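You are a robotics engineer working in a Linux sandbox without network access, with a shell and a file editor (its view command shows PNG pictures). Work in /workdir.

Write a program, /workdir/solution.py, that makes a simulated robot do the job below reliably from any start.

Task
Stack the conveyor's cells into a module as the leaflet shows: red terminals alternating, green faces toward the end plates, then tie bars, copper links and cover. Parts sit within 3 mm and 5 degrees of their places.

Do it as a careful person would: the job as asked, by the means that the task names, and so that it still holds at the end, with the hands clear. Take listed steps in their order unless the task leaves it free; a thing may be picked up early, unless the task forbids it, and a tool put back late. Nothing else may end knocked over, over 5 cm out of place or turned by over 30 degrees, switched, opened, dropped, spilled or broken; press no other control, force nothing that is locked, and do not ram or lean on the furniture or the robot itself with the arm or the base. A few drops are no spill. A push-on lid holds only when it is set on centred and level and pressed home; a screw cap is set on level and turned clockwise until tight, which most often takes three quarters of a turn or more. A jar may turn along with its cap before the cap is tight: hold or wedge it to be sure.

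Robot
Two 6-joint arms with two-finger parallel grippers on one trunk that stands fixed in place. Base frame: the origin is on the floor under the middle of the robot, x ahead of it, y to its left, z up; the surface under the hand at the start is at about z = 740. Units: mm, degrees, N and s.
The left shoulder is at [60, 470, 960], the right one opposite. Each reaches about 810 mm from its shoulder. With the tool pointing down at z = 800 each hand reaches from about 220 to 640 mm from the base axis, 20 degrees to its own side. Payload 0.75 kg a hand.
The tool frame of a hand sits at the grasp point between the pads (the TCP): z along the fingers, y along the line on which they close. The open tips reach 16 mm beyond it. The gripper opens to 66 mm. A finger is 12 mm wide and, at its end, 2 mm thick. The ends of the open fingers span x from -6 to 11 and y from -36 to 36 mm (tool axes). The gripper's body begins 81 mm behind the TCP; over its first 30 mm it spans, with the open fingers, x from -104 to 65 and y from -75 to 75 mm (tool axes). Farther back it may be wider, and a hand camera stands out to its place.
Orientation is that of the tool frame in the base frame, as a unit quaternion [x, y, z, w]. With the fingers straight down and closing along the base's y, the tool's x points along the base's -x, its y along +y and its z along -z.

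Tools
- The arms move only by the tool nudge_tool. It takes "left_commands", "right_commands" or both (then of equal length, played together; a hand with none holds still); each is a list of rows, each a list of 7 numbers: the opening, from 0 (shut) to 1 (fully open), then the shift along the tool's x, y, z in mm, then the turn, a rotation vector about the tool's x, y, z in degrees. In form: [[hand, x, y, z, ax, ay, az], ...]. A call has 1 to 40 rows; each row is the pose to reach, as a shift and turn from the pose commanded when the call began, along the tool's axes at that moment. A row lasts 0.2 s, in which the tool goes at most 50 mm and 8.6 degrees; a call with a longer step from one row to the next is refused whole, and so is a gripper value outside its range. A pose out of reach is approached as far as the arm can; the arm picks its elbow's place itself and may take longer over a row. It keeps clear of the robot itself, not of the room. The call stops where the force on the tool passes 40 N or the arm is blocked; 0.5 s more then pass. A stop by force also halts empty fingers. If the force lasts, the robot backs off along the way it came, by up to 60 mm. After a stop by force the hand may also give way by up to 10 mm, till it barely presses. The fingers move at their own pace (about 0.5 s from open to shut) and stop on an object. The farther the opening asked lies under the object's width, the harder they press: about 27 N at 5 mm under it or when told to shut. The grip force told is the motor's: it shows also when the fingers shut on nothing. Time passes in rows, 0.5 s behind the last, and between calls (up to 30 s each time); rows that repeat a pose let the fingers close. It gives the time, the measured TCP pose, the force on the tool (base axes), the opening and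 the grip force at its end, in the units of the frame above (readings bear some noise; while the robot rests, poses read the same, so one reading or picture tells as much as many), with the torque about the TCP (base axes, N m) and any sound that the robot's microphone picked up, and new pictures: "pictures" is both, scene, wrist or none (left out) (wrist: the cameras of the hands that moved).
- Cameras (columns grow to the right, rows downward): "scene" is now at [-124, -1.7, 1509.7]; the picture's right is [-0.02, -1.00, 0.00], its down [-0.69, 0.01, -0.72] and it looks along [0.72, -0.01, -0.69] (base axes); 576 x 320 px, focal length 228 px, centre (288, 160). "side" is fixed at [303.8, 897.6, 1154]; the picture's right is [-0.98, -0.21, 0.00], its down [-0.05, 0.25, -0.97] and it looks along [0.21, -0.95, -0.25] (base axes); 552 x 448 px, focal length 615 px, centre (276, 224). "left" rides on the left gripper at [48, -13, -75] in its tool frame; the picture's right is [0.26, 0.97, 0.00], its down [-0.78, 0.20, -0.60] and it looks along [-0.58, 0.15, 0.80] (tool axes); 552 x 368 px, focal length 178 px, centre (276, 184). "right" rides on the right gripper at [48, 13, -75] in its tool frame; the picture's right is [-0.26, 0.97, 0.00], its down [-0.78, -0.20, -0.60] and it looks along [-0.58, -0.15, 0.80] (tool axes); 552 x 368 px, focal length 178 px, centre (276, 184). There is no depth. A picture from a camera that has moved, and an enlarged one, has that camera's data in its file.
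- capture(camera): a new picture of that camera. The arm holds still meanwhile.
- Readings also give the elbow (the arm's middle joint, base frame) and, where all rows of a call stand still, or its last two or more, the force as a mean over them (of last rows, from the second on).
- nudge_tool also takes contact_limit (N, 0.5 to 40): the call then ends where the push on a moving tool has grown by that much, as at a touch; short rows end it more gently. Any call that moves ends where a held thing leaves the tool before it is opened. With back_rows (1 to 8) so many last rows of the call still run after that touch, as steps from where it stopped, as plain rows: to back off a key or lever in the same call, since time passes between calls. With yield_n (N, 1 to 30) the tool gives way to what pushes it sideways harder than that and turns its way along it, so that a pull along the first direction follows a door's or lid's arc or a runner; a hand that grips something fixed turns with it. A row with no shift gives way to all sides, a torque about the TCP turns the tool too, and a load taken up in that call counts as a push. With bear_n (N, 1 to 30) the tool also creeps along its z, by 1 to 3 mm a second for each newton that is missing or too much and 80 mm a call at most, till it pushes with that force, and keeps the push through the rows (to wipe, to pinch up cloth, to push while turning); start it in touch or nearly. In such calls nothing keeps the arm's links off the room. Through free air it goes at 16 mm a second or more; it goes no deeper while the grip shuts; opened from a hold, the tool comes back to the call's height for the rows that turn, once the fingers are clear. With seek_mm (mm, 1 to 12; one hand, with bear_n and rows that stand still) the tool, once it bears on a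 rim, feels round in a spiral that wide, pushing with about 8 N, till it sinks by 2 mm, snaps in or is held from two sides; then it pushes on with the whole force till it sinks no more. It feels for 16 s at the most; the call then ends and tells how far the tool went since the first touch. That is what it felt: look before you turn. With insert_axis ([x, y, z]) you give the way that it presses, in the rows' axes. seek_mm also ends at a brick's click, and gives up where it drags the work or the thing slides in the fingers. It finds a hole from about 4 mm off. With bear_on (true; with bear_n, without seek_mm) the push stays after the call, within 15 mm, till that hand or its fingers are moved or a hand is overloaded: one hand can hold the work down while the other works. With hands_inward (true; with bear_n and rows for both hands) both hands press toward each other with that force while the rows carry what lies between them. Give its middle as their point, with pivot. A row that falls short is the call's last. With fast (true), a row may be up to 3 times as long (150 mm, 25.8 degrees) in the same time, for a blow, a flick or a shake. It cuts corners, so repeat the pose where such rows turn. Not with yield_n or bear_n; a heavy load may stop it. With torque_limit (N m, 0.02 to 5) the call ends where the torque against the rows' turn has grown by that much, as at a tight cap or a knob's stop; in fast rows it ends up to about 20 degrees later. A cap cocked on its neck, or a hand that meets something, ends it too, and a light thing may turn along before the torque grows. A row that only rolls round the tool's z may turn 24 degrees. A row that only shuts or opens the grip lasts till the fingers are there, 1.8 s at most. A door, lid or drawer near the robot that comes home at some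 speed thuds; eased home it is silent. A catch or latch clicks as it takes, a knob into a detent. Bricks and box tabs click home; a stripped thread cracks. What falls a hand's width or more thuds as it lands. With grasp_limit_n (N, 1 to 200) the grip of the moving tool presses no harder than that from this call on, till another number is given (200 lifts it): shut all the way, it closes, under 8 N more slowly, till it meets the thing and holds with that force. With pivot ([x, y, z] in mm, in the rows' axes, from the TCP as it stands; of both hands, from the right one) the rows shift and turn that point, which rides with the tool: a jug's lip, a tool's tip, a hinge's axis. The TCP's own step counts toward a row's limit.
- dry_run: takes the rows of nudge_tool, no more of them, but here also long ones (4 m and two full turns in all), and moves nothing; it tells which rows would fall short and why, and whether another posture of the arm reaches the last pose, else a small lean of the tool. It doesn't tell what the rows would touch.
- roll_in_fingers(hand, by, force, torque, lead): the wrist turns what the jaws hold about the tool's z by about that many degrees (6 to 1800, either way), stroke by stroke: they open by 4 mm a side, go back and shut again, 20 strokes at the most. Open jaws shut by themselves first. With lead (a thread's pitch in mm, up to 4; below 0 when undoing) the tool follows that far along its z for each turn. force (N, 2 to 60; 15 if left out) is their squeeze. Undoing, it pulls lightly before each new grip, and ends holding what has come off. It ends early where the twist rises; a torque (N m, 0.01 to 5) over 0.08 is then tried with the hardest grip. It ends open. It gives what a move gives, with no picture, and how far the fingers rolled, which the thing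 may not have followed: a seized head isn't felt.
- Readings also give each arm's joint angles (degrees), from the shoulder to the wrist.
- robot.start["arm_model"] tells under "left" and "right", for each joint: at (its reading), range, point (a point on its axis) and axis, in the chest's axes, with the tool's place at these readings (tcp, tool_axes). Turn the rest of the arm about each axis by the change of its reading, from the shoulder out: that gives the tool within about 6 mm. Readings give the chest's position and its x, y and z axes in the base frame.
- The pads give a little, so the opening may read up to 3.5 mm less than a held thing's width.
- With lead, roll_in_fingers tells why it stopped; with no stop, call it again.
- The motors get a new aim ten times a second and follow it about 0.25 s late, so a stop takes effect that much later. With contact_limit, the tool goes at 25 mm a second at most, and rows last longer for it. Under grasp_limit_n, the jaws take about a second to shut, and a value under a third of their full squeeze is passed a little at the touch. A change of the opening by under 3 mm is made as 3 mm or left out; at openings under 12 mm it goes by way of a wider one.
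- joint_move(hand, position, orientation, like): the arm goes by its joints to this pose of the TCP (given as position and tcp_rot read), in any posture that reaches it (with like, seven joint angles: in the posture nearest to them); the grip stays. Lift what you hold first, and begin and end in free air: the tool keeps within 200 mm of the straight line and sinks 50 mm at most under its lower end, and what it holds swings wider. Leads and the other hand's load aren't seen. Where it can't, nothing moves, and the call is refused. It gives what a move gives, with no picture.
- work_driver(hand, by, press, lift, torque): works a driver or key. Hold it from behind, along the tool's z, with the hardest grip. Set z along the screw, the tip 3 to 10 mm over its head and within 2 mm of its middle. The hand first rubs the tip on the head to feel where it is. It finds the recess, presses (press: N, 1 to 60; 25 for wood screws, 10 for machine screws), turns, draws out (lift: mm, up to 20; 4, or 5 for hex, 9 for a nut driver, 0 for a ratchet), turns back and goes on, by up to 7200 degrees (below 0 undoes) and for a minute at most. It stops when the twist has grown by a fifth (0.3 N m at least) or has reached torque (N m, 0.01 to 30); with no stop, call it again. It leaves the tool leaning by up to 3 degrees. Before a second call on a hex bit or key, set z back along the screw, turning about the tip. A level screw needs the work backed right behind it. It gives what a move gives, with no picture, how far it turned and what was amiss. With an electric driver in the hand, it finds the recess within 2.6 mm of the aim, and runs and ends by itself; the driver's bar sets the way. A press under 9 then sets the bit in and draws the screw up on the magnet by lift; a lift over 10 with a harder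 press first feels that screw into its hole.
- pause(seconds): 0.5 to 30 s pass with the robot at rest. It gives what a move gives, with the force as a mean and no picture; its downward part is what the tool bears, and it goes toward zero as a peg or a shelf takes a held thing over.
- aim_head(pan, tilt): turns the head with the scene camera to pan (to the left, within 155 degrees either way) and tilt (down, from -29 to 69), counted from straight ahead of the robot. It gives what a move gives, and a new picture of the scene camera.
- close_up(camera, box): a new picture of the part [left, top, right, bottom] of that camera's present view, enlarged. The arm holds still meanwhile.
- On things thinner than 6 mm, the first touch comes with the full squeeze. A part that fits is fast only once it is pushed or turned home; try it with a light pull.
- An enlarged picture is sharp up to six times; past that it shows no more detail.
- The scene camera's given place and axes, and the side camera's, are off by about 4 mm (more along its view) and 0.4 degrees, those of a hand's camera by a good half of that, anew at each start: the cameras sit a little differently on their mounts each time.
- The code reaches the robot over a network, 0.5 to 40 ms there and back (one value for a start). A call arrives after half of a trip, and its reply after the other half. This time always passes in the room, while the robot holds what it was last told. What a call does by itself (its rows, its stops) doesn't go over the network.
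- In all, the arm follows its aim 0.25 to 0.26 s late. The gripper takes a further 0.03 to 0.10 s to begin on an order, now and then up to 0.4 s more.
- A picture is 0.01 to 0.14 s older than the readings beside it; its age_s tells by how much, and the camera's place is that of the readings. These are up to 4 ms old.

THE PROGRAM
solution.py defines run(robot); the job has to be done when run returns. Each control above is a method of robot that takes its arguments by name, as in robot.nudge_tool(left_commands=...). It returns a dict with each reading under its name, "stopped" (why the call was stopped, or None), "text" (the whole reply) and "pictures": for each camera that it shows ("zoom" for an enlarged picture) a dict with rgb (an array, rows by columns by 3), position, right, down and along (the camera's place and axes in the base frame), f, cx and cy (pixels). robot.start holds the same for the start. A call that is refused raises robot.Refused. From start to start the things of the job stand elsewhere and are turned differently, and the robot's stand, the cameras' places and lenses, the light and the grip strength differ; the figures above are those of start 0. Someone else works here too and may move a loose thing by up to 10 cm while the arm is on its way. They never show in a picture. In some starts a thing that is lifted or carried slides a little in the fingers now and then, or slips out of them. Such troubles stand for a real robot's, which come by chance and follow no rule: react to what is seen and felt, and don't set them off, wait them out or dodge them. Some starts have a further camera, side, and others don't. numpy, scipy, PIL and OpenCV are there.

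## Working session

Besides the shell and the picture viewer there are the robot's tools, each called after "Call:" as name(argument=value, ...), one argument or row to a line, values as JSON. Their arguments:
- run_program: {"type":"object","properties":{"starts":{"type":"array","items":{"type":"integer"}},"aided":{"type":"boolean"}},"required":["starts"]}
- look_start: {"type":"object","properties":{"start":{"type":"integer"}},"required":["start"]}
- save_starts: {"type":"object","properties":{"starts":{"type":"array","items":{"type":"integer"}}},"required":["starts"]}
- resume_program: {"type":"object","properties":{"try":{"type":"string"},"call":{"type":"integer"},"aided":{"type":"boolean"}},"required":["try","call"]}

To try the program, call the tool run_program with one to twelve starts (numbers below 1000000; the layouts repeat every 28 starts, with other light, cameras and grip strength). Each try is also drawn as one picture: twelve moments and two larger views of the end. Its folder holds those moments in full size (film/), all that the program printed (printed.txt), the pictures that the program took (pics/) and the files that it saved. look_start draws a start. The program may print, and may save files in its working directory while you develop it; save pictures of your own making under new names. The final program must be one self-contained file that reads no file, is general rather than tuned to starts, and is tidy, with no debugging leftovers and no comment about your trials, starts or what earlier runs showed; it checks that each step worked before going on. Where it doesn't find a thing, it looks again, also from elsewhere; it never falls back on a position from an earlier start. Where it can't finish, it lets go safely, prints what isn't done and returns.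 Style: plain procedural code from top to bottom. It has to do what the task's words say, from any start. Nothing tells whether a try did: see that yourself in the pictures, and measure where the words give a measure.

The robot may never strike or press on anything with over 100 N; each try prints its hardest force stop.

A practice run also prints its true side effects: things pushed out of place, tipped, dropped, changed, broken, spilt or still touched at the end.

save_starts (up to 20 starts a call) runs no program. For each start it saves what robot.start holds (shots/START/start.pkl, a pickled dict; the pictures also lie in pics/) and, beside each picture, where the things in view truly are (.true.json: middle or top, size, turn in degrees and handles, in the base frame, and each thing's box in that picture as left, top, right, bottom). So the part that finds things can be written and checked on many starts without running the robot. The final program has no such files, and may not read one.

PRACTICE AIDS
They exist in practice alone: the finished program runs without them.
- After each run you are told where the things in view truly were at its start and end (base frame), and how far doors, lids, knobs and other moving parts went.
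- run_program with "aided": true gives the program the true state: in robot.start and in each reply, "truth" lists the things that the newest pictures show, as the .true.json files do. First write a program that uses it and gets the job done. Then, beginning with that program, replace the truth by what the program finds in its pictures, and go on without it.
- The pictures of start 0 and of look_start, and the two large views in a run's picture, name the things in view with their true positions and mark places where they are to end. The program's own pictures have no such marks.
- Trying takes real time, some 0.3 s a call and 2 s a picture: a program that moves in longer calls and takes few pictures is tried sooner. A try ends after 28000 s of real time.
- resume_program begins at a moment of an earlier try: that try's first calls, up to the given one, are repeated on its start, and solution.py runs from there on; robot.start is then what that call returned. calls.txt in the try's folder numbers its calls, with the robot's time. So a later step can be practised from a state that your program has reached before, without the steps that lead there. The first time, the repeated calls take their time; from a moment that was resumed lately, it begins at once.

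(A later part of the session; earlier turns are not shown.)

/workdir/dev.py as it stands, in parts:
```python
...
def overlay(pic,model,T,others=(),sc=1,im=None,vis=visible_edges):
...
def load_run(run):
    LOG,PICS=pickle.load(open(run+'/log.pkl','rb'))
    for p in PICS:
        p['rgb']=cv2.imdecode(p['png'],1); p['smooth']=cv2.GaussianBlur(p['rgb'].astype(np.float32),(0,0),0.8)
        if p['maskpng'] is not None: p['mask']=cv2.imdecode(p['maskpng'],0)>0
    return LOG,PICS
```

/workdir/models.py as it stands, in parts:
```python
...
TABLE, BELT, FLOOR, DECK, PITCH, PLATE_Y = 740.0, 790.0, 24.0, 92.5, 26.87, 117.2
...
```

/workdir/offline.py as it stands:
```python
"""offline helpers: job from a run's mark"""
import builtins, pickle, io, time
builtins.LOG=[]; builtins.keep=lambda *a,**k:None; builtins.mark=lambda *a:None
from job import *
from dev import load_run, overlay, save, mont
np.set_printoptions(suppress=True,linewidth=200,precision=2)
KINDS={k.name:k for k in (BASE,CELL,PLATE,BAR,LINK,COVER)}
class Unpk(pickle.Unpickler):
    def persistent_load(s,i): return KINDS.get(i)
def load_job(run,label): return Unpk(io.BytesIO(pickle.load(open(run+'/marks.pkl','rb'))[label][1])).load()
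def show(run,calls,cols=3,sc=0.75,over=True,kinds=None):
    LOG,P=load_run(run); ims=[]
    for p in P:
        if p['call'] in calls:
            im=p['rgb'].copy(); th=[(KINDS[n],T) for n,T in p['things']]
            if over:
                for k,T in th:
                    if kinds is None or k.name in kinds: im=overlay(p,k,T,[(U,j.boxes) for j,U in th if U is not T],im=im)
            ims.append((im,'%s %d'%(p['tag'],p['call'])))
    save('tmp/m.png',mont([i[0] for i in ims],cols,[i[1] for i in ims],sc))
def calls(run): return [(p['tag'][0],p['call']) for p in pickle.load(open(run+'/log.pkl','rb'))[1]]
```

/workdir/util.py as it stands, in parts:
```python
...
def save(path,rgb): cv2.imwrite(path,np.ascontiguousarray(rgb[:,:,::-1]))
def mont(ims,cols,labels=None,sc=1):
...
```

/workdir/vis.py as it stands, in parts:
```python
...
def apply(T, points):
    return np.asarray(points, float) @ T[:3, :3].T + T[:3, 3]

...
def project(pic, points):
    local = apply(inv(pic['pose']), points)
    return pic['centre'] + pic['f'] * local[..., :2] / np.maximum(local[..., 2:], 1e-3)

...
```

```bash
cd /workdir && sed -n '/^== s0/,/^== s1/p' runs/026_start9/out.txt | cut -c1-200 | grep -v "hunt" | head -120
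```

```text
== s0 call 40 t 83 wall 120 cpu 14 {'joint_move': 9, 'aim_head': 2, 'close_up': 22, 'nudge_tool': 71}
PLAN r c11 L45x q38>22(-90,-468,0) end plate [ 659.28 -254.95  740.  ]
  travel right 34.0 [[22.0, 80.0, 79.0], [22.0, 80.0, 79.0], [31.0, 85.0, 28.0], [31.0, 85.0, 28.0]]
  sight 0.96 [-1.55  1.57  0.22 -0.01  0.09  0.05]
  gap 21.8 28.3 [ 0.44 -0.49  1.47 -0.9   0.42 -0.56]
  held 0.95 [ 1.64 -1.29 -0.7   0.62  0.36  0.25] [0.4  2.34 1.25 1.18 0.26 0.8 ] 1 21.8
  travel right 27.0 [[36.0, 82.0, 26.0], [31.0, 78.0, 34.0], [13.0, 108.0, 84.0], [19.0, 111.0, 76.0]]
  held 0.94 [ 1.51 -1.16 -1.13  0.31  0.42  0.55] [2.04 1.24 1.22 0.64 1.02 0.86] 1 21.8
  sink 8.5 3.8
  set [-2.36  2.38  1.84  0.58  0.54  0.31]
PLAN r c4 L8 q15>17 end plate [ 367.16 -653.68  740.  ]
  travel right 40.0 [[17.0, 108.0, 82.0], [15.0, 107.0, 83.0], [9.0, 105.0, 75.0], [10.0, 107.0, 70.0]]
  sight 0.92 [ 0.51 -1.15  2.36 -0.39  0.4  -0.12]
  gap 7.7 28.0 [ 1.25  0.27 -0.16 -0.11  0.05  0.13]
  held 0.86 [-1.01 -2.25  0.44  1.25 -0.07  0.17] [0.5  0.31 0.33 0.21 0.35 0.1 ] 2 7.7
  travel right 25.0 [[12.0, 109.0, 66.0], [7.0, 104.0, 77.0], [11.0, 98.0, 65.0], [12.0, 99.0, 63.0]]
  module 0.86 [ 0.53 -3.1   2.11 -0.02  0.03 -0.12] [0.18 0.24 0.48 0.15 0.21 0.09]
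  held 0.87 [-0.64 -2.39  0.25  1.34  0.31  0.22] [0.61 0.23 0.37 0.15 0.43 0.1 ] 3 7.7
  module 0.81 [-0.11  0.04  0.05 -0.   -0.02  0.1 ] [0.18 0.22 0.47 0.15 0.22 0.1 ]
  held 0.86 [-0.73 -3.43  0.27  1.97  0.25  0.28] [0.59 1.78 0.35 1.11 0.42 0.1 ] 3 7.7
  before [ 0.75  0.14  2.19 -0.11 -0.18  0.02] [  26.26   13.33   99.37   -9.89   61.65 -152.23]
  sink 9.2 4.1
  entered [-0.29 -0.54 -1.92 -0.34  0.28  0.09]
  module 0.81 [ 0.02 -0.04 -0.18 -0.04  0.02 -0.1 ] [0.18 0.23 0.47 0.15 0.22 0.1 ]
  held 0.86 [ 0.77 -2.42  0.5   1.34  1.05  0.18] [0.6  0.23 0.37 0.15 0.42 0.1 ] 4 7.7
  before [ 1.16 -0.19  1.12  0.13 -0.35 -0.02] [  26.17   13.37   99.5    -9.84   61.59 -152.09]
  sink 8.1 3.0
  entered [-0.09 -0.65 -1.91 -0.11  0.11  0.07]
  module 0.82 [ 0.26 -0.07  0.02 -0.02 -0.03 -0.03] [0.18 0.22 0.47 0.15 0.22 0.09]
  held 0.86 [ 0.78 -3.19  0.54  1.81  1.05  0.2 ] [0.57 1.74 0.35 1.08 0.4  0.1 ] 5 7.7
  before [ 0.52  0.42  3.21 -0.07 -0.11  0.07] [  26.22   13.39   99.01   -9.67   62.27 -152.2 ]
  sink 10.2 5.0
  entered [-0.61 -0.55 -1.8  -0.31  0.45  0.02]
  module 0.82 [-0.09 -0.11 -0.09 -0.04 -0.01  0.03] [0.18 0.22 0.47 0.15 0.22 0.1 ]
  held 0.86 [ 1.62 -2.5   0.71  1.36  1.5   0.1 ] [0.59 0.22 0.36 0.14 0.41 0.1 ] 7 7.7
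  before [ 1.2  -0.12  2.3  -0.02 -0.13  0.02] [  26.2    13.6    98.85   -9.84   62.43 -152.05]
  sink 9.3 4.4
  entered [-0.01 -0.93 -2.12 -0.27  0.32  0.2 ]
  module 0.81 [-0.35  0.27  0.53  0.08  0.01  0.12] [0.18 0.22 0.47 0.15 0.22 0.1 ]
  held 0.85 [ 1.49 -3.18  0.7   1.79  1.43  0.18] [0.57 1.73 0.34 1.07 0.39 0.1 ] 7 7.7
  before [ 1.28  0.52  2.45  0.14  0.05 -0.12] [  25.95   13.63   98.69   -9.23   62.5  -152.56]
  sink 9.4 4.8
  entered [ 1.59  0.26 -2.39 -0.1   0.29 -0.29]
  module 0.82 [-0.05 -0.13 -0.01 -0.03 -0.02  0.03] [0.18 0.22 0.47 0.15 0.22 0.1 ]
  held 0.86 [ 2.02 -2.55  0.77  1.38  1.72  0.11] [0.59 0.22 0.36 0.14 0.41 0.1 ] 8 7.7
  before [ 0.07  0.03  2.13  0.3  -0.   -0.21] [  25.99   13.4    99.06   -9.37   62.43 -152.34]
  sink 9.1 4.5
  entered [-0.88 -0.99 -2.44 -0.16  0.69 -0.02]
carry: the end plate does not go in
FAILED
  travel right 25.0 [[13.0, 99.0, 63.0], [12.0, 96.0, 67.0], [8.0, 104.0, 76.0], [13.0, 109.0, 65.0]]
  held 0.86 [ 1.8  -2.57  0.91  1.38  1.45  0.08] [0.51 0.32 0.34 0.22 0.36 0.1 ] 7 7.7
  sink 7.7 5.4
  set [-4.67  0.49 -0.72  0.3   0.98 -0.18]
PLAN r c5 L0 q10>21 end plate [ 364.85 -655.58  740.  ]
  travel right 25.0 [[11.0, 106.0, 71.0], [11.0, 106.0, 71.0], [5.0, 115.0, 61.0], [5.0, 115.0, 61.0]]
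  sight 0.91 [ 2.75 -2.71  2.55 -0.36  0.37 -0.17]
  gap 7.7 28.2 [ 0.2   0.62  0.7   0.05 -0.54 -0.07]
  held 0.84 [-1.33 -2.4   0.83  1.35 -0.12 -0.04] [0.56 0.33 0.34 0.21 0.36 0.1 ] 3 7.7
  travel right 26.0 [[8.0, 115.0, 58.0], [3.0, 109.0, 69.0], [15.0, 92.0, 74.0], [16.0, 93.0, 72.0]]
  module 1.0 [ 0.8   0.01  0.06 -0.   -0.1  -0.  ] [0.56 1.72 0.99 0.29 0.23 0.25]
  held 0.87 [-1.07 -2.33  0.54  1.37  0.06 -0.06] [0.63 0.21 0.37 0.14 0.41 0.1 ] 3 7.7
  module 0.99 [-5.7  -2.7  -1.74 -0.48  0.74  0.31] [0.74 1.7  1.07 0.3  0.24 0.28]
  held 0.87 [-1.14 -2.36  0.52  1.37  0.02 -0.09] [0.7  0.21 0.4  0.13 0.45 0.1 ] 3 7.7
  module 0.86 [-0.05 -0.   -0.02 -0.    0.01  0.  ] [0.82 1.7  1.07 0.3  0.25 0.28]
  held 0.87 [-1.06 -2.39  0.57  1.37  0.07 -0.06] [0.65 0.22 0.37 0.14 0.42 0.1 ] 3 7.7
  before [ 0.58  0.15  2.01 -0.11  0.15 -0.06] [23.87 17.76 92.96 -3.65 70.88 22.71]
  sink 9.0 4.3
  entered [ 2.01 -1.15 -2.33 -0.46  0.5  -0.29]
  module 0.83 [-0.16 -0.02 -0.05 -0.01  0.02  0.01] [0.84 1.7  1.07 0.3  0.25 0.28]
  held 0.86 [ 1.78 -2.39  0.7   1.36  1.6  -0.06] [0.63 0.21 0.36 0.13 0.4  0.1 ] 8 7.7
  before [ 1.08  0.76  2.25  0.07  0.55 -0.02] [23.8  17.89 92.68 -3.58 70.89 22.73]
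  sink 9.3 7.0
  entered [-1.75 -0.77 -4.77 -0.38  1.59 -0.03]
  sink 19.5 2.5
  module 1.0 [ 0.34  0.05  0.13  0.02 -0.04 -0.03] [0.94 1.59 1.07 0.3  0.26 0.28]
  held 0.53 [18.35 -5.01  0.36  2.73  8.36 -1.09] [2.58 1.68 0.97 1.01 1.55 0.32] 52 7.7
  down [-9.61 -2.53 14.42 -1.95  7.13  0.96]
  sink 15.6 0.2
  module 0.99 [-0.32  0.84  0.63  0.2   0.04  0.12] [0.73 1.57 1.05 0.3  0.25 0.29]
  held 0.56 [ 3.57  0.66 -1.42 -0.6   2.53 -0.23] [2.93 0.25 1.24 0.17 1.76 0.28] 4 7.8
  down [ 9.82  0.44 13.4  -0.21  1.39  1.45]
  sink 15.9 0.1
  module 0.99 [-0.06  0.07  0.    0.03  0.02 -0.04] [0.73 1.57 1.04 0.3  0.24 0.28]
  held 0.57 [ 3.39  0.56 -1.3  -0.56  2.46 -0.63] [2.76 0.25 1.18 0.17 1.68 0.28] 4 7.7
  down [11.35 -0.99 13.3  -0.58  0.47  1.42]
  module 0.94 [-0.62  1.08  0.58  0.27  0.11  0.03] [0.71 1.67 1.03 0.29 0.23 0.26]
  held 0.57 [ 3.66  1.28 -1.45 -0.87  2.63 -0.1 ] [2.69 0.21 1.2  0.16 1.64 0.26] 5 7.7
  before [-0.36 -0.42  0.95 -0.15 -0.9  -0.33] [ 25.42  12.26 101.59  -7.15  58.78  27.35]
  sink 7.9 8.3
  entered [-2.86 -0.52 -7.32 -0.39  0.01 -0.16]
  sink 16.9 0.6
  module 1.0 [ 0.07  0.05  0.04  0.02 -0.   -0.02] [0.74 1.57 1.02 0.3  0.24 0.29]
  held 0.57 [ 4.42  1.37 -1.72 -0.9   3.08 -0.01] [2.85 0.24 1.2  0.19 1.73 0.29] 5 7.7
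  down [ 8.19  3.9  13.86  0.1  -0.1   0.22]
  sink 16.5 0.0
  module 1.0 [-0.38  0.85  0.61  0.21  0.05  0.12] [0.73 1.57 1.02 0.3  0.24 0.28]
  held 0.56 [ 4.58  1.09 -2.33 -0.78  3.24 -0.22] [2.79 0.23 1.18 0.18 1.7  0.28] 7 7.7
  down [ 9.41  2.68 14.01  0.13 -0.6  -0.07]
  sink 16.7 0.1
  module 1.0 [-0.01  0.06  0.02  0.02  0.01 -0.03] [0.73 1.56 1.02 0.3  0.24 0.28]
  held 0.58 [ 4.73  1.19 -2.75 -0.8   3.42 -0.22] [2.79 0.23 1.2  0.18 1.7  0.28] 9 7.7
  down [11.02  2.27 14.37  0.29 -1.19  0.01]
  module 1.0 [-0.39  0.03 -0.13  0.01  0.06 -0.02] [0.72 1.67 1.03 0.3  0.23 0.27]
  held 0.62 [ 3.99  1.31 -2.17 -0.89  2.86 -0.13] [2.77 0.22 1.13 0.18 1.69 0.28] 6 7.7
  before [ 2.21  0.32  1.28  0.06 -1.28 -0.1 ] [ 25.23  12.3  101.55  -6.75  58.34  26.78]
  sink 8.3 8.4
  entered [-2.05 -2.96 -7.13 -0.73 -0.   -0.06]
  sink 17.0 0.4
  module 1.0 [ 0.29  0.07  0.13  0.02 -0.03 -0.03] [0.73 1.57 1.02 0.3  0.24 0.28]
  held 0.57 [ 4.68  1.3  -2.54 -0.86  3.22  0.05] [2.87 0.23 1.29 0.18 1.75 0.28] 8 7.7
  down [ 9.53  3.87 14.11  0.57 -0.53  0.1 ]
  sink 16.9 0.1
  module 1.0 [-0.38  0.83  0.61  0.2   0.05  0.13] [0.73 1.56 1.02 0.3  0.24 0.28]
  held 0.57 [ 5.45  1.2  -2.89 -0.83  3.72 -0.08] [2.84 0.22 1.22 0.18 1.72 0.27] 10 7.7
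  down [10.63  2.52 14.23  0.85 -0.95 -0.16]
  sink 16.7 -0.0
  module 1.0 [-0.14  0.86  0.7   0.21  0.02  0.12] [0.73 1.57 1.03 0.3  0.24 0.28]
  held 0.59 [ 4.69  1.15 -2.55 -0.79  3.19 -0.3 ] [2.85 0.23 1.26 0.18 1.73 0.28] 8 7.7
  down [10.43  1.23 13.74  0.34 -0.87 -0.22]
```

```bash
cd /workdir && diff <(sed -n '/^def insert/,$p' bak5/hand.py) <(sed -n '/^def insert/,$p' hand.py) | grep '^<' | cut -c1-200; grep -n "PLATE" bak5/job.py | head; diff bak5/models.py models.py
```

```text
<     """Puts the held thing in its seat. A cell goes in tilted away from its neighbour, to leave room for the finger between them."""
<     thing, (ahead, along, _) = arm.held, job.base.pose[:3, :3].T
<     edge, mouth = seat[:3, 3] + 13.25 * along, seat[:3, 3] + slot.entry * Z
<     tilt = pose(edge - 1.2 * along, turn(-8.5 * ahead)) @ pose(-edge) if thing.kind is CELL else pose()
<     def goal(rise, shift=0):
<         return pose(rise * Z + shift) @ tilt @ seat_pose(slot, seat) @ inv(arm.grip)
<     def poised():
<         return tool(arm, reading_for(arm, goal(slot.entry, side)) + np.eye(6)[1] * 2 / slopes(arm)[2, 1])
<         return holding(job, arm) and sight_held(job, arm, pic)
<     if not (travel(job, arm, goal(slot.entry + 14, slot.aside * along), ceiling(2)) and look()):
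<         return False
<     glide(job, arm, goal(slot.entry + 14, side), goal(slot.entry + 4, side), high=ceiling(0.7))
<     for attempt in range(6):
<             before = reading_for(arm, poised())
<             if not (hunt(job, arm, poised(), mouth, slot.tolerance) and look()):
<                 return False
<             if np.linalg.norm(difference(poised(), tool(arm, before))[:3]) < 1.5:
<         hunt(job, arm, poised(), mouth, slot.tolerance)
<         print('  before', difference(thing.pose, lifted(tilt @ seat_pose(slot, seat), slot.entry)), arm.q)  #dbg
<         sink(job, arm, (tool(arm) - goal(slot.entry - depth))[2, 3])
<         print('  entered', difference(thing.pose, lifted(tilt @ seat_pose(slot, seat), slot.entry)))  #dbg
<         if (tool(arm) - goal(slot.entry))[2, 3] < -0.5 * depth:
<             if slot.entry > 10:
<                 glide(job, arm, goal(2.5), speed=40, learn=False)
<             if thing.kind is CELL:
<                 hunt(job, arm, goal(2.5), seat[:3, 3], (1, 0.4, 1.5, 1, 1, 0.5), 5)
<             sink(job, arm, (tool(arm) - goal(0))[2, 3] + 3)
<             if not look():
<                 return False
<             print('  down', difference(thing.pose, tilt @ seat_pose(slot, seat)))  #dbg
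<             ends = np.outer((-1, 1), X) * thing.kind.boxes[0, 1, 0]
<             if (apply(thing.pose, ends) - apply(tilt @ seat, ends))[:, 2].max() < 4:
<     else:
<         return False
<     thing.pose = thing.seat = seat
<     let_go(job, arm, arm.grasp.width + 4.5, 90)
<     thing.fixed = inspect(job, arm, [thing] + (job.stack[:-4:-1] if len(job.stack) < 10 else slot.mates))
<     if not thing.fixed:
<         lose(job, thing)
<     return thing.fixed
10:    plates = [slot(PLATE, (0, side * PLATE_Y, FLOOR), 0, 39.3, (1, 0.4, 1.2, 0.6, 0.6, 0.3), 12 * side) for side in (-1, 1)]
12:    bars = [slot(BAR, (x, 0, FLOOR + 92), 90, 16, (0.4, 0.4, 1.2, 0.4, 1, 0.25), mates=(0, 9), half=PLATE_Y) for x in (26, -26)]
15:    cover = slot(COVER, (0, 0, FLOOR + 92), 90, 9.5, (0.4, 0.4, 1.2, 0.4, 0.6, 0.25), mates=(0, 9), half=PLATE_Y)
54:        stack = finished(job)[:8 if slot.kind is PLATE else 9]
5c5
< TABLE, BELT, FLOOR, PITCH, PLATE_Y = 740.0, 789.5, 22.0, 26.87, 117.1
---
> TABLE, BELT, FLOOR, DECK, PITCH, PLATE_Y = 740.0, 790.0, 24.0, 92.5, 26.87, 117.2
12c12
<     boxes = [((-101.3, -149.5, 0), (101.3, 178.6, 12)), ((-74, -144.3, 12), (74, 174.5, FLOOR))]
---
>     boxes = [((-101.3, -149.5, 0), (101.3, 178.6, 14)), ((-74.5, -144.5, 14), (74.5, 175, FLOOR))]
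15,17c15,17
<         x0, x1 = span(s, 75, 83.2)
<         for y0, y1 in ((-PLATE_Y + 13.5, PLATE_Y - 13.5), (PLATE_Y + 13.5, 174.5)):
<             boxes.append(((x0, y0, 12), (x1, y1, 34.2)))
---
>         x0, x1 = span(s, 74.6, 83.1)
>         for y0, y1 in ((-PLATE_Y + 13.5, PLATE_Y - 13.5), (PLATE_Y + 13.5, 173)):
>             boxes.append(((x0, y0, 14), (x1, y1, 37.3)))
20,21c20,21
<             for (x0, x1), y0, y1 in ((span(s, 76.2, 88.4), -13.5, -3.7), (span(s, 76.2, 88.4), 3.7, 13.5), (span(s, 88.4, 96.4), -13.5, 13.5)):
<                 boxes.append(((x0, y + y0, 12), (x1, y + y1, 61.3)))
---
>             for (x0, x1), y0, y1 in ((span(s, 75.6, 88.5), -13.4, -3.3), (span(s, 75.6, 88.5), 3.3, 13.4), (span(s, 88.5, 96.9), -13.4, 13.4)):
>                 boxes.append(((x0, y + y0, 14), (x1, y + y1, 63.8)))
24,25c24
<         y = (k - 3.5) * 26.82
<         corners = [(-83.3, y + dy, z) for dy, z in ((-8.1, 16.8), (8.1, 16.8), (8.1, 31.7), (-8.1, 31.7))]
---
>         corners = [(-83.2, (k - 3.5) * PITCH + y, z) for y, z in ((-8.1, 18.5), (8.1, 18.5), (8.1, 34.2), (-8.1, 34.2))]
45c44
<     boxes = [((-74, -9, 0), (74, 9, 92)), ((74, -3, 0), (86, 3, 60)), ((-86, -3, 0), (-74, 3, 60)), ((-11.3, -3.9, 92), (11.3, 3.9, 124))]
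---
>     boxes = [((-74, -9, 0), (74, 9, DECK)), ((74, -3, 0), (86, 3, 60)), ((-86, -3, 0), (-74, 3, 60)), ((-11.3, -3.9, DECK), (11.3, 3.9, 124.5))]
48,51c47,50
<         boxes.append(((26 * s - 2.6, -2.6, 92), (26 * s + 2.6, 2.6, 108)))
<         edges += [rod((26 * s, 0, 92), 2.9, 14, ANY, 3, weight=0.5), ring(np.array((0, 3.9 * s, 112)), 3.15, DARK, 12, normal=s * Y),
<                   rectangle(37 * s, 53 * s, -6, 6, 92, DARK, 2), rectangle(56 * s, 70 * s, -6, 6, 92, DARK, 2),
<                   line((-74, 9 * s, 92), (74, 9 * s, 92), s * Y, Z, Z, ANY, 5, 0.7)]
---
>         boxes.append(((26 * s - 2.6, -2.6, DECK), (26 * s + 2.6, 2.6, 108.5)))
>         edges += [rod((26 * s, 0, DECK), 2.9, 14, ANY, 3, weight=0.5), ring(np.array((0, 3.9 * s, 112.5)), 3.15, DARK, 12, normal=s * Y),
>                   rectangle(37 * s, 53 * s, -6, 6, DECK, DARK, 2), rectangle(56 * s, 70 * s, -6, 6, DECK, DARK, 2),
>                   line((-74, 9 * s, DECK), (74, 9 * s, DECK), s * Y, Z, Z, ANY, 5, 0.7)]
85,87c84,88
< def kind(name, model, share, yaws, *groups):
<     """A kind of part. A true fit finds at least `share` of its edges; a search starts from the first of its marks."""
<     return SimpleNamespace(name=name, edges=model[0], boxes=model[1], share=share, yaws=yaws, marks=np.vstack(groups))
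---
> def kind(name, model, share, yaws, *groups, glass=()):
>     """A kind of part. A true fit finds at least `share` of its edges; a search starts from the first of its marks.
>     Its `boxes` hide what lies behind them; its `body` also has what can be seen through."""
>     edges, boxes = model
>     return SimpleNamespace(name=name, edges=edges, boxes=boxes, body=np.array([*boxes, *glass]), share=share, yaws=yaws, marks=np.vstack(groups))
106c107,108
<              marks('copper', -1, (-56, 56), [0], [30]), marks('copper', -1, (-25, 25), (-35, 35), [24]))
---
>              marks('copper', -1, (-56, 56), [0], [30]), marks('copper', -1, (-25, 25), (-35, 35), [24]),
>              glass=[((-133.9, -76.2, 21), (133.9, 76.2, 23.6))])
```

```bash
cd /workdir && for s in 0 3 4 5; do echo "--- $s"; sed -n '/^== s0/,/^== s1/p' runs/024_start$s/out.txt | cut -c1-160 | grep -v "hunt\|travel" | tail -14; done; for s in 6 8 9 15; do echo "--- $s"; sed -n '/^== s0/,/^== s1/p' runs/026_start$s/out.txt | cut -c1-160 | grep -v "hunt\|travel" | tail -12; done
```

```text
--- 0
  module 0.89 [ 0.68 -0.06  0.42  0.02 -0.09 -0.01] [0.15 0.47 0.57 0.2  0.2  0.09]
  held 0.9 [ 1.14  0.27 -0.79 -0.21  1.23  0.2 ] [1.5  0.32 1.15 0.19 0.92 0.19] 5 7.7
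  module 0.92 [-0.33  0.48  0.52  0.11  0.04  0.03] [0.15 0.34 0.55 0.2  0.21 0.09]
  held 0.89 [ 1.18  0.19 -0.76 -0.16  1.26  0.2 ] [1.55 0.35 1.17 0.21 0.95 0.21] 5 7.7
  before [ 1.31  0.52  2.21  0.3  -0.24 -0.24] [20.72 27.39 78.26  2.59 89.23 20.81]
  sink 9.2 7.7
  entered [-0.89 -0.71 -5.43  0.02  0.68  0.12]
  sink 5.7 2.4
  module 0.97 [ 0.6   0.05 -0.33 -0.05 -0.1   0.09] [0.15 0.3  0.48 0.2  0.23 0.15]
  held 0.9 [ 0.24  1.36 -0.4  -0.85  0.81 -0.03] [1.51 1.83 1.1  1.13 0.92 0.2 ] 3 7.7
  down [-1.28 -0.46  0.05  0.21  0.26 -0.05]
  base 0.79 [-0.54 -2.16  1.35 -0.14  0.04  0.18] [0.11 0.19 0.36 0.12 0.14 0.05]
  RESULT end plate 0.94 [-0.7   1.32 -0.23]
== s1 call 87 t 169 wall 316 cpu 19 {'joint_move': 10, 'aim_head': 3, 'close_up': 43, 'nudge_tool': 239}
--- 3
  module 0.9 [ 0.16 -0.07  0.66  0.07 -0.   -0.02] [0.13 0.46 0.48 0.2  0.21 0.09]
  held 0.9 [-0.08  0.15 -0.7  -0.05  0.75  0.35] [1.65 0.34 1.26 0.19 1.02 0.25] 4 7.7
  module 0.92 [-0.08  0.15  0.02  0.05  0.05  0.02] [0.13 0.3  0.48 0.19 0.21 0.09]
  held 0.9 [-0.17  0.06 -0.83 -0.07  0.68  0.4 ] [1.67 0.37 1.28 0.21 1.03 0.26] 4 7.7
  before [ 0.51  0.05  2.47 -0.04 -0.11  0.11] [15.57 22.91 86.    1.13 83.52 14.75]
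  sink 9.5 8.1
  entered [-1.77 -1.19 -5.56 -0.41  0.93 -0.1 ]
  sink 5.3 2.0
  module 0.99 [-0.05 -0.03 -0.22 -0.1  -0.02  0.12] [0.13 0.26 0.41 0.2  0.23 0.13]
  held 0.93 [-1.58 -4.94 -2.39  2.84 -0.34  1.21] [1.61 0.32 1.24 0.16 0.99 0.23] 8 7.7
  down [-0.99 -5.42  0.31 -2.95  0.26 -0.32]
  base 0.81 [ 0.4  -1.71  1.33 -0.11 -0.15  0.05] [0.1  0.17 0.33 0.12 0.14 0.05]
  RESULT end plate 0.87 [-0.44  1.76  0.06]
== s1 call 64 t 123 wall 229 cpu 18 {'joint_move': 12, 'aim_head': 3, 'close_up': 41, 'nudge_tool': 154}
--- 4
  module 0.95 [-0.54  0.56  0.25  0.04  0.08 -0.13] [0.16 0.47 0.6  0.2  0.2  0.13]
  held 0.88 [-1.75 -0.14  2.08  0.17 -0.53 -0.41] [1.6  0.3  1.18 0.18 1.01 0.21] 7 7.7
  module 0.97 [ 0.28 -0.01 -0.   -0.01 -0.05  0.03] [0.15 0.44 0.57 0.21 0.2  0.12]
  held 0.88 [-0.55 -0.43  3.08  0.22  0.23 -0.34] [1.64 0.31 1.14 0.19 1.03 0.21] 7 7.7
  before [ 0.65  0.38  3.13  0.02 -0.09 -0.14] [36.83 36.72 61.19  3.72 88.46 34.34]
  sink 10.1 7.2
  entered [ 0.12 -0.5  -4.07 -0.21  0.37 -0.02]
  sink 7.4 0.1
  module 0.93 [ 0.09 -2.48 -0.05 -0.25 -0.03  0.13] [0.25 0.34 0.72 0.21 0.23 0.21]
  held 0.89 [-3.6  -1.48  2.12  0.73 -1.32 -0.3 ] [1.55 1.82 1.13 1.12 0.98 0.2 ] 15 7.7
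  down [ 0.93  2.76  3.33  0.08 -0.15 -0.08]
  base 0.82 [-0.18  0.16  1.66  0.14 -0.2   0.28] [0.1  0.18 0.31 0.12 0.14 0.05]
  RESULT end plate 0.85 [ 0.37  2.36 -0.51]
== s1 call 79 t 155 wall 290 cpu 18 {'joint_move': 11, 'aim_head': 3, 'close_up': 44, 'nudge_tool': 212}
--- 5
  module 0.95 [-0.9  -0.16 -0.09 -0.07  0.12 -0.12] [0.15 0.49 0.54 0.2  0.21 0.14]
  held 0.89 [ 1.28  0.34 -1.04  0.07  1.55 -0.01] [1.85 0.3  1.2  0.18 1.16 0.27] 9 7.7
  module 0.96 [-0.17 -0.38 -0.07 -0.06  0.    0.07] [0.14 1.08 0.54 0.22 0.22 0.15]
  held 0.89 [ 0.98  0.27 -1.32  0.09  1.36  0.01] [1.85 0.32 1.22 0.19 1.16 0.27] 9 7.7
  before [ 0.8   0.52  2.83  0.19 -0.   -0.07] [14.71 18.32 92.06  2.84 76.48 15.95]
  sink 9.8 10.0
  entered [-2.71 -0.31 -7.17 -0.12  1.27  0.07]
  sink 5.0 1.1
  module 0.88 [ 0.15  0.66  0.31  0.12 -0.04  0.19] [0.23 0.46 0.63 0.22 0.23 0.2 ]
  held 0.88 [ 0.31  0.15 -1.55  0.11  0.97  0.07] [1.88 0.45 1.25 0.26 1.18 0.28] 8 7.7
  down [-0.89 -0.35  0.76 -0.03  0.34 -0.25]
  base 0.83 [ 0.41 -2.79  1.26 -0.1  -0.07  0.03] [0.09 0.17 0.3  0.12 0.15 0.05]
  RESULT end plate 0.94 [-0.45  1.7  -0.2 ]
== s1 call 76 t 146 wall 280 cpu 17 {'joint_move': 10, 'aim_head': 3, 'close_up': 40, 'nudge_tool': 206}
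--- 6
  module 0.79 [ 0.09  0.32  0.25  0.06  0.01 -0.08] [0.16 0.2  0.46 0.15 0.2  0.09]
  held 0.84 [-0.85  0.1  -1.76  0.01 -0.14 -0.13] [1.77 0.34 1.11 0.21 1.13 0.24] 3 7.7
  before [ 0.49  0.04  1.79 -0.24 -0.34 -0.04] [  34.33   25.2    80.78   -1.68   73.35 -142.68]
  sink 8.8 7.7
  entered [-1.25  0.84 -5.85 -0.34  0.34  0.18]
  sink 4.6 1.6
  module 0.93 [-0.06  0.5  -0.23  0.02 -0.06  0.19] [0.17 0.18 0.48 0.17 0.23 0.11]
  held 0.85 [ 0.21 -0.71 -1.94  0.48  0.3  -0.21] [1.79 0.37 1.12 0.22 1.13 0.25] 4 7.7
  down [-0.16  2.49  1.13  0.29 -0.08  0.36]
  base 0.73 [ 0.25 -0.8   0.38  0.01 -0.15  0.1 ] [0.11 0.18 0.35 0.12 0.14 0.04]
  RESULT end plate 0.84 [-0.25  2.73 -0.04]
== s1 call 548 t 770 wall 1301 cpu 29 {'joint_move': 11, 'aim_head': 2, 'close_up': 86, 'nudge_tool': 1173}
--- 8
  entered [-2.51 -1.   -6.65 -0.24 -0.23 -0.08]
  sink 4.8 0.7
  module 0.93 [-0.33 -2.66  1.71 -0.02  0.16 -0.15] [0.19 0.21 0.48 0.16 0.23 0.12]
  held 0.88 [ 3.13  0.12  1.11 -0.11  1.67 -0.23] [0.54 1.67 0.35 1.03 0.37 0.09] 8 7.6
  down [ 0.74  3.11 -0.67 -0.62 -0.33  0.01]
  sink 3.6 1.1
  module 0.95 [-0.25 -0.39  0.37  0.02  0.03  0.06] [0.19 0.21 0.47 0.16 0.23 0.13]
  held 0.87 [ 3.55 -1.09  1.47  0.58  1.89 -0.12] [0.61 1.76 0.37 1.09 0.42 0.1 ] 10 7.6
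  down [-0.29  2.77 -0.5   0.33  0.37  0.15]
  base 0.82 [-0.01 -0.09  1.    0.13 -0.2   0.19] [0.14 0.2  0.4  0.12 0.15 0.05]
  RESULT end plate 0.88 [ 0.77  3.22 -0.08]
== s1 call 371 t 493 wall 829 cpu 24 {'joint_move': 9, 'aim_head': 2, 'close_up': 58, 'nudge_tool': 735}
--- 9
  module 0.76 [-0.45  0.23  0.19  0.03  0.01  0.04] [0.21 0.28 0.49 0.15 0.21 0.09]
  held 0.91 [ 0.54 -0.13 -0.47 -0.14  0.93  0.09] [0.42 1.7  0.24 1.05 0.33 0.09] 4 7.7
  before [ 1.74  0.05  1.62  0.26 -0.5  -0.17] [  27.04    9.19  106.39  -13.18   51.34 -148.89]
  sink 8.6 8.5
  entered [-1.42  0.65 -6.9  -0.12  0.45 -0.15]
  sink 4.1 2.8
  module 0.81 [ 0.32 -0.3  -0.96 -0.14 -0.04 -0.11] [0.25 0.24 0.5  0.16 0.24 0.14]
  held 0.91 [ 2.27 -1.25 -0.03  0.45  1.85  0.24] [0.4  1.71 0.24 1.06 0.32 0.09] 10 7.7
  down [ 0.25  1.54 -0.51 -0.65 -0.57  0.05]
  base 0.8 [-0.1   0.8   1.15  0.26 -0.2   0.27] [0.15 0.18 0.35 0.1  0.17 0.05]
  RESULT end plate 0.9 [-0.45  2.9  -0.06]
== s1 call 420 t 563 wall 957 cpu 23 {'joint_move': 9, 'aim_head': 2, 'close_up': 63, 'nudge_tool': 859}
--- 15
  down [ 1.32  6.83 -0.44  2.1  -0.22  0.19]
  sink 5.1 2.7
  module 0.9 [-0.39 -0.33 -0.14 -0.03  0.05  0.11] [0.19 0.22 0.47 0.16 0.23 0.12]
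  held 0.89 [ 2.67 -3.58 -0.15  2.05  2.12  0.11] [0.51 0.27 0.32 0.17 0.35 0.09] 13 7.6
  down [ 0.19  4.59 -0.51  0.89 -0.6   0.18]
  sink 3.8 1.2
  module 0.91 [-0.17  0.16  0.19  0.04  0.04 -0.03] [0.19 0.24 0.48 0.16 0.23 0.11]
  held 0.89 [ 3.71 -3.8   0.04  2.09  2.65  0.13] [0.51 0.24 0.32 0.15 0.36 0.09] 19 7.8
  down [-0.03  3.97 -0.13  0.78 -0.63  0.23]
  base 0.79 [-0.27 -0.06  0.48  0.07 -0.15  0.24] [0.14 0.29 0.44 0.12 0.14 0.05]
  RESULT end plate 0.91 [-0.45  2.53  0.16]
== s1 call 167 t 360 wall 529 cpu 60 {'joint_move': 8, 'aim_head': 2, 'close_up': 54, 'nudge_tool': 406}
```

```bash
cd /workdir && cat dev.py | head -60 && python3 - <<'E'
from offline import *
print(calls('runs/026_start9')[:70])
print(calls('runs/026_start15')[20:70])
E
```

```text
from vis import *
from util import load, save, mont
import pickle, glob
from scipy.optimize import least_squares
np.set_printoptions(suppress=True,linewidth=200,precision=2)
def overlay(pic,model,T,others=(),sc=1,im=None,vis=visible_edges):
    idx,uv,n,J=vis(pic,model.edges,T,[(T,model.boxes),*others])
    if im is None: im=cv2.resize(pic['rgb'],None,fx=sc,fy=sc,interpolation=cv2.INTER_CUBIC)
    if len(idx)==0: return im
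    h,pl=peaks(edge_strength(pic,uv,n,model.edges[idx,15:18],5))
    ok=((h>0)&(abs(pl)<1.2)).any(1)
    for p,o in zip(uv,ok):
        cv2.circle(im,tuple(((p+0.5)*sc*16-8).astype(int)),18,(255,255,0) if o else (255,0,255),-1,cv2.LINE_AA,4)
    return im
def refine(build,par,views,fixed=(),iters=4,psig=3.0,widths=(3,2,1.3,1.0)):
    """views: list of [pics,T,guess,cov]; refines the model dimensions and the poses together"""
    par=dict(par); free=[k for k in par if k not in fixed]; p0=dict(par)
    for it in range(iters):
        width=widths[min(it,len(widths)-1)]
        e,b=build(**par); D=[]
        for k in free:
            q=dict(par); q[k]+=1e-3; e2=build(**q)[0]
            if e2.shape!=e.shape: q[k]-=2e-3; D.append((e[:,:3]-build(**q)[0][:,:3])/1e-3)
            else: D.append((e2[:,:3]-e[:,:3])/1e-3)
        D=np.array(D); n=len(free); N=n+6*len(views); H=np.zeros((N,N)); g=np.zeros(N); rs=[]
        H[:n,:n]+=np.eye(n)/psig**2; g[:n]+=np.array([p0[k]-par[k] for k in free])/psig**2
        for i,v in enumerate(views):
            pics,T,guess,cov=v; sl=slice(n+6*i,n+6*i+6); pr=np.linalg.inv(cov); H[sl,sl]+=pr; g[sl]+=pr@difference(guess,T)
            for pic in pics:
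                idx,uv,nr,J=visible_edges(pic,e,T,[(T,b)])
                if not len(idx): continue
                h,pl=peaks(edge_strength(pic,uv,nr,e[idx,15:18],12)); m=h**2*np.exp(-.5*(pl/width)**2); j=m.argmax(1); r=np.arange(len(j))
                w=m[r,j]*e[idx,18]*2; A=np.zeros((len(j),N)); A[:,sl]=J; A[:,:n]=np.einsum('nc,knc->nk',J[:,:3]@T[:3,:3],D[:,idx])
                H+=(A.T*w)@A; g+=(A.T*w)@pl[r,j]; rs.append(pl[r,j][w>0.1])
        x=np.linalg.solve(H,g)
        for k,d in zip(free,x): par[k]+=d
        for i,v in enumerate(views): v[1]=moved(v[1],x[n+6*i:][:6])
    sd=np.sqrt(np.diag(np.linalg.inv(H)))[:n]
    print(' '.join('%s=%.2f(%.2f)'%(k,par[k],s) for k,s in zip(free,sd)),'rms %.2f'%np.sqrt(np.mean(np.concatenate(rs)**2)))
    return par
def camcov(pic,T,s=5,a=2.5):
    A=lever(T[:3,3]-pic['pose'][:3,3]); return A@spread(s,a)@A.T
def darkmask(pic):
    g=pic['smooth'].max(2)<62
    g=cv2.morphologyEx(g.astype(np.uint8),cv2.MORPH_OPEN,np.ones((9,9)))
    n,l=cv2.connectedComponents(g); keep=set(l[-1])-{0}
    return cv2.dilate(np.isin(l,list(keep)).astype(np.uint8),np.ones((7,7)))>0
def groups(L,tag):
    G=[]
    for l in L:
        if l[0]!=tag: continue
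        p=as_picture(l[3])
        if p['f']<179: G.append([p])
        else: G[-1].append(p)
    return G
def load_run(run):
    LOG,PICS=pickle.load(open(run+'/log.pkl','rb'))
    for p in PICS:
        p['rgb']=cv2.imdecode(p['png'],1); p['smooth']=cv2.GaussianBlur(p['rgb'].astype(np.float32),(0,0),0.8)
        if p['maskpng'] is not None: p['mask']=cv2.imdecode(p['maskpng'],0)>0
[('s', 6), ('s', 7), ('s', 8), ('s', 9), ('l', 11), ('l', 13), ('l', 15), ('l', 17), ('l', 19), ('l', 21), ('l', 23), ('l', 25), ('r', 28), ('r', 30), ('r', 32), ('r', 34), ('r', 36), ('r', 38), ('r', 40), ('r', 42), ('r', 50), ('r', 53), ('r', 59), ('r', 64), ('r', 66), ('r', 71), ('r', 81), ('r', 96), ('r', 106), ('r', 119), ('r', 126), ('r', 134), ('r', 140), ('r', 145), ('r', 147), ('r', 154), ('r', 156), ('r', 166), ('r', 184), ('r', 191), ('r', 198), ('r', 208), ('r', 227), ('r', 234), ('r', 241), ('r', 251), ('r', 270), ('r', 277), ('r', 284), ('r', 294), ('r', 313), ('r', 320), ('r', 327), ('r', 337), ('r', 356), ('r', 363), ('r', 370), ('r', 373), ('r', 386), ('r', 396), ('r', 398), ('r', 405), ('r', 417), ('r', 420), ('r', 423), ('r', 431), ('r', 433), ('r', 441), ('r', 448), ('r', 451)]
[('r', 44), ('r', 59), ('r', 62), ('r', 69), ('s', 81), ('s', 82), ('s', 83), ('r', 85), ('r', 87), ('l', 90), ('l', 92), ('r', 95), ('r', 97), ('l', 100), ('l', 102), ('r', 105), ('r', 107), ('l', 110), ('l', 112), ('r', 115), ('l', 118), ('l', 120), ('r', 123), ('r', 125), ('r', 131), ('r', 133), ('r', 143), ('r', 150), ('r', 157), ('r', 164), ('r', 167), ('r', 170), ('r', 176), ('r', 178), ('l', 185), ('l', 192), ('l', 194), ('r', 201), ('r', 208), ('r', 210), ('r', 220), ('r', 239), ('r', 246), ('r', 253), ('r', 256)]
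```

```bash
cd /workdir && python3 - <<'E'
from offline import *
LOG,P=load_run('runs/026_start9'); ims=[]
for p in P:
    if p['call'] in (81,96,208,420):
        im=p['rgb'].copy(); th=[(KINDS[n],T) for n,T in p['things']]
        for k,T in th:
            if k.name=='end plate': im=overlay(p,k,T,[(U,j.boxes) for j,U in th if U is not T],im=im)
        ims.append((im,'%s %d'%(p['tag'],p['call']))); print(im.shape)
save('tmp/m.png',mont([i[0] for i in ims],2,[i[1] for i in ims],1.0))
E
```

```text
(368, 552, 3)
(368, 552, 3)
(368, 552, 3)
(368, 552, 3)
```

View /workdir/tmp/m.png

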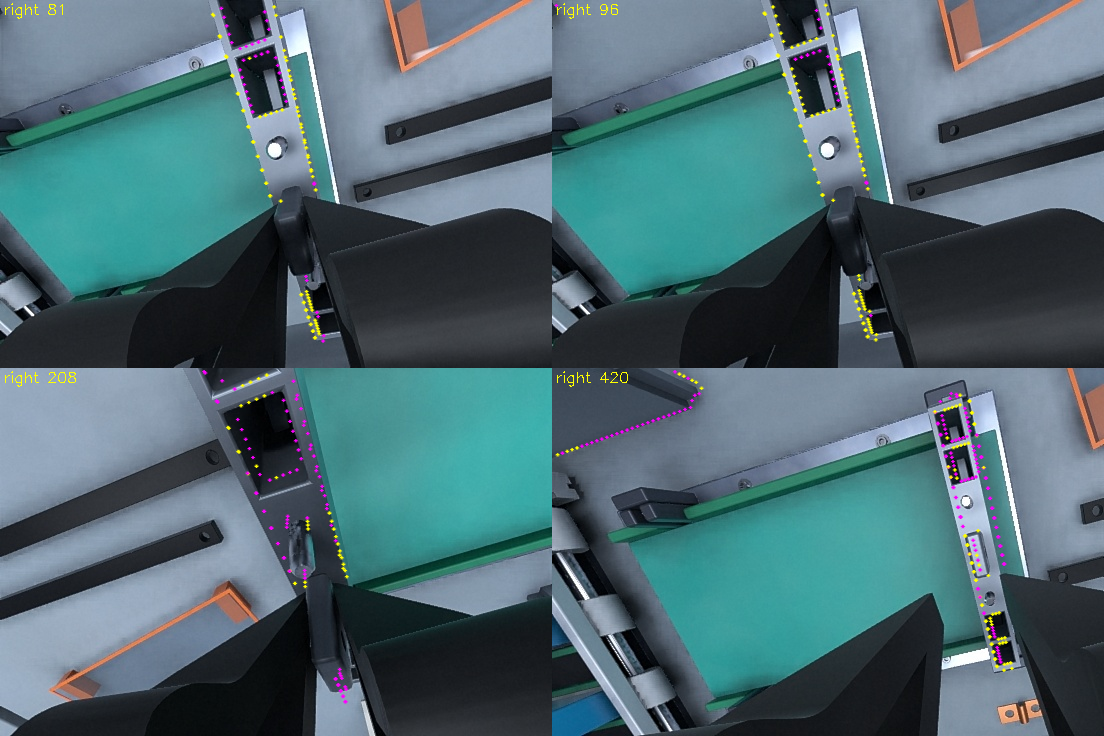

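```bash
cd /workdir && ls runs/026_start9 runs/026_start9/film; grep -h "end plate" runs/02[0-4]_start*/out.txt | grep "RESULT\|other" | head -60
```

```text
runs/026_start9:
calls.txt
film
film.png
log.pkl
marks.pkl
out.txt
pics
printed.txt
solution.py

runs/026_start9/film:
00_0s.png
01_28s.png
02_75s.png
03_109s.png
04_138s.png
05_192s.png
06_246s.png
07_342s.png
08_423s.png
09_524s.png
10_726s.png
11_774s.png
  RESULT end plate 0.95 [-1.51 -0.92 -1.04 -0.93  0.67  0.04]
  RESULT end plate 0.93 [-0.3  -3.22  0.66 -1.91  0.58  0.12]
  RESULT end plate 0.95 [-0.96  0.73 -0.45 -0.93  0.85  0.3 ]
  RESULT end plate 0.88 [ 0.32 -3.26  1.56 -2.45 -0.03 -0.6 ]
  RESULT end plate 0.94 [-0.7   1.32 -0.23]
    other end plate 0.92 [-0.79  0.18  0.12]
    other end plate 0.94 [-1.01 -0.37 -0.31]
    other end plate 0.95 [-1.07 -0.38  0.03]
  RESULT end plate 0.95 [ 0.61 -1.2  -0.11]
    other end plate 0.96 [-1.73 -0.22  0.04]
    other end plate 0.96 [-0.11 -0.61  0.28]
    other end plate 0.96 [-1.36  0.9  -0.17]
    other end plate 0.91 [-0.56  0.96  0.68]
    other end plate 0.8 [-2.43  0.98  0.17]
    other end plate 0.75 [-1.61  0.04  0.47]
  RESULT end plate 0.87 [-0.44  1.76  0.06]
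    other end plate 0.96 [-1.08  0.55 -0.11]
    other end plate 0.94 [-1.02  0.19 -0.17]
    other end plate 0.91 [-1.26 -0.25 -0.39]
  RESULT end plate 0.86 [-0.2  -1.69 -0.06]
    other end plate 0.99 [-1.63  0.51  0.04]
    other end plate 0.96 [-1.2  -0.35  0.54]
    other end plate 0.92 [ 0.26  0.26 -0.38]
    other end plate 0.97 [-0.32  0.5   0.52]
    other end plate 0.87 [ 0.06  0.42 -0.34]
    other end plate 0.62 [-1.04  0.43  1.65]
  RESULT end plate 0.85 [ 0.37  2.36 -0.51]
    other end plate 0.94 [0.49 0.5  0.02]
  RESULT end plate 0.94 [-0.45  1.7  -0.2 ]
    other end plate 0.94 [-1.18  0.54 -0.08]
    other end plate 0.93 [-1.23 -0.54 -0.31]
    other end plate 0.94 [-1.2  -0.66  0.07]
  RESULT end plate 0.89 [ 0.65 -1.98  0.25]
    other end plate 0.94 [-1.42 -1.58 -0.43]
    other end plate 0.95 [ 0.16 -0.72  0.54]
    other end plate 0.96 [-1.56  0.14 -0.32]
    other end plate 0.88 [ 0.66 -0.34  0.95]
```

```bash
cd /workdir && python3 - <<'E'
from offline import *
LOG,P=load_run('runs/026_start9'); ims=[]
job=load_job('runs/026_start9','s0'); B=job.base.pose
for p in P:
    if p['tag']=='right' and p['call']<=42:
        for x in (-82,82):
            c=project(p,apply(B,[(x,-PLATE_Y,55)]))[0]
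            if not (20<c[0]<530 and 20<c[1]<350): continue
            im=cv2.getRectSubPix(p['rgb'],(70,70),tuple(map(float,c))); im=cv2.resize(im,None,fx=4,fy=4,interpolation=cv2.INTER_CUBIC)
            im=np.clip((im/255.)**0.5*255,0,255).astype(np.uint8)
            ims.append((im,'%d x%d'%(p['call'],x)))
save('tmp/m.png',mont([i[0] for i in ims],5,[i[1] for i in ims],1.0))
E
```

```text
(no output)
```

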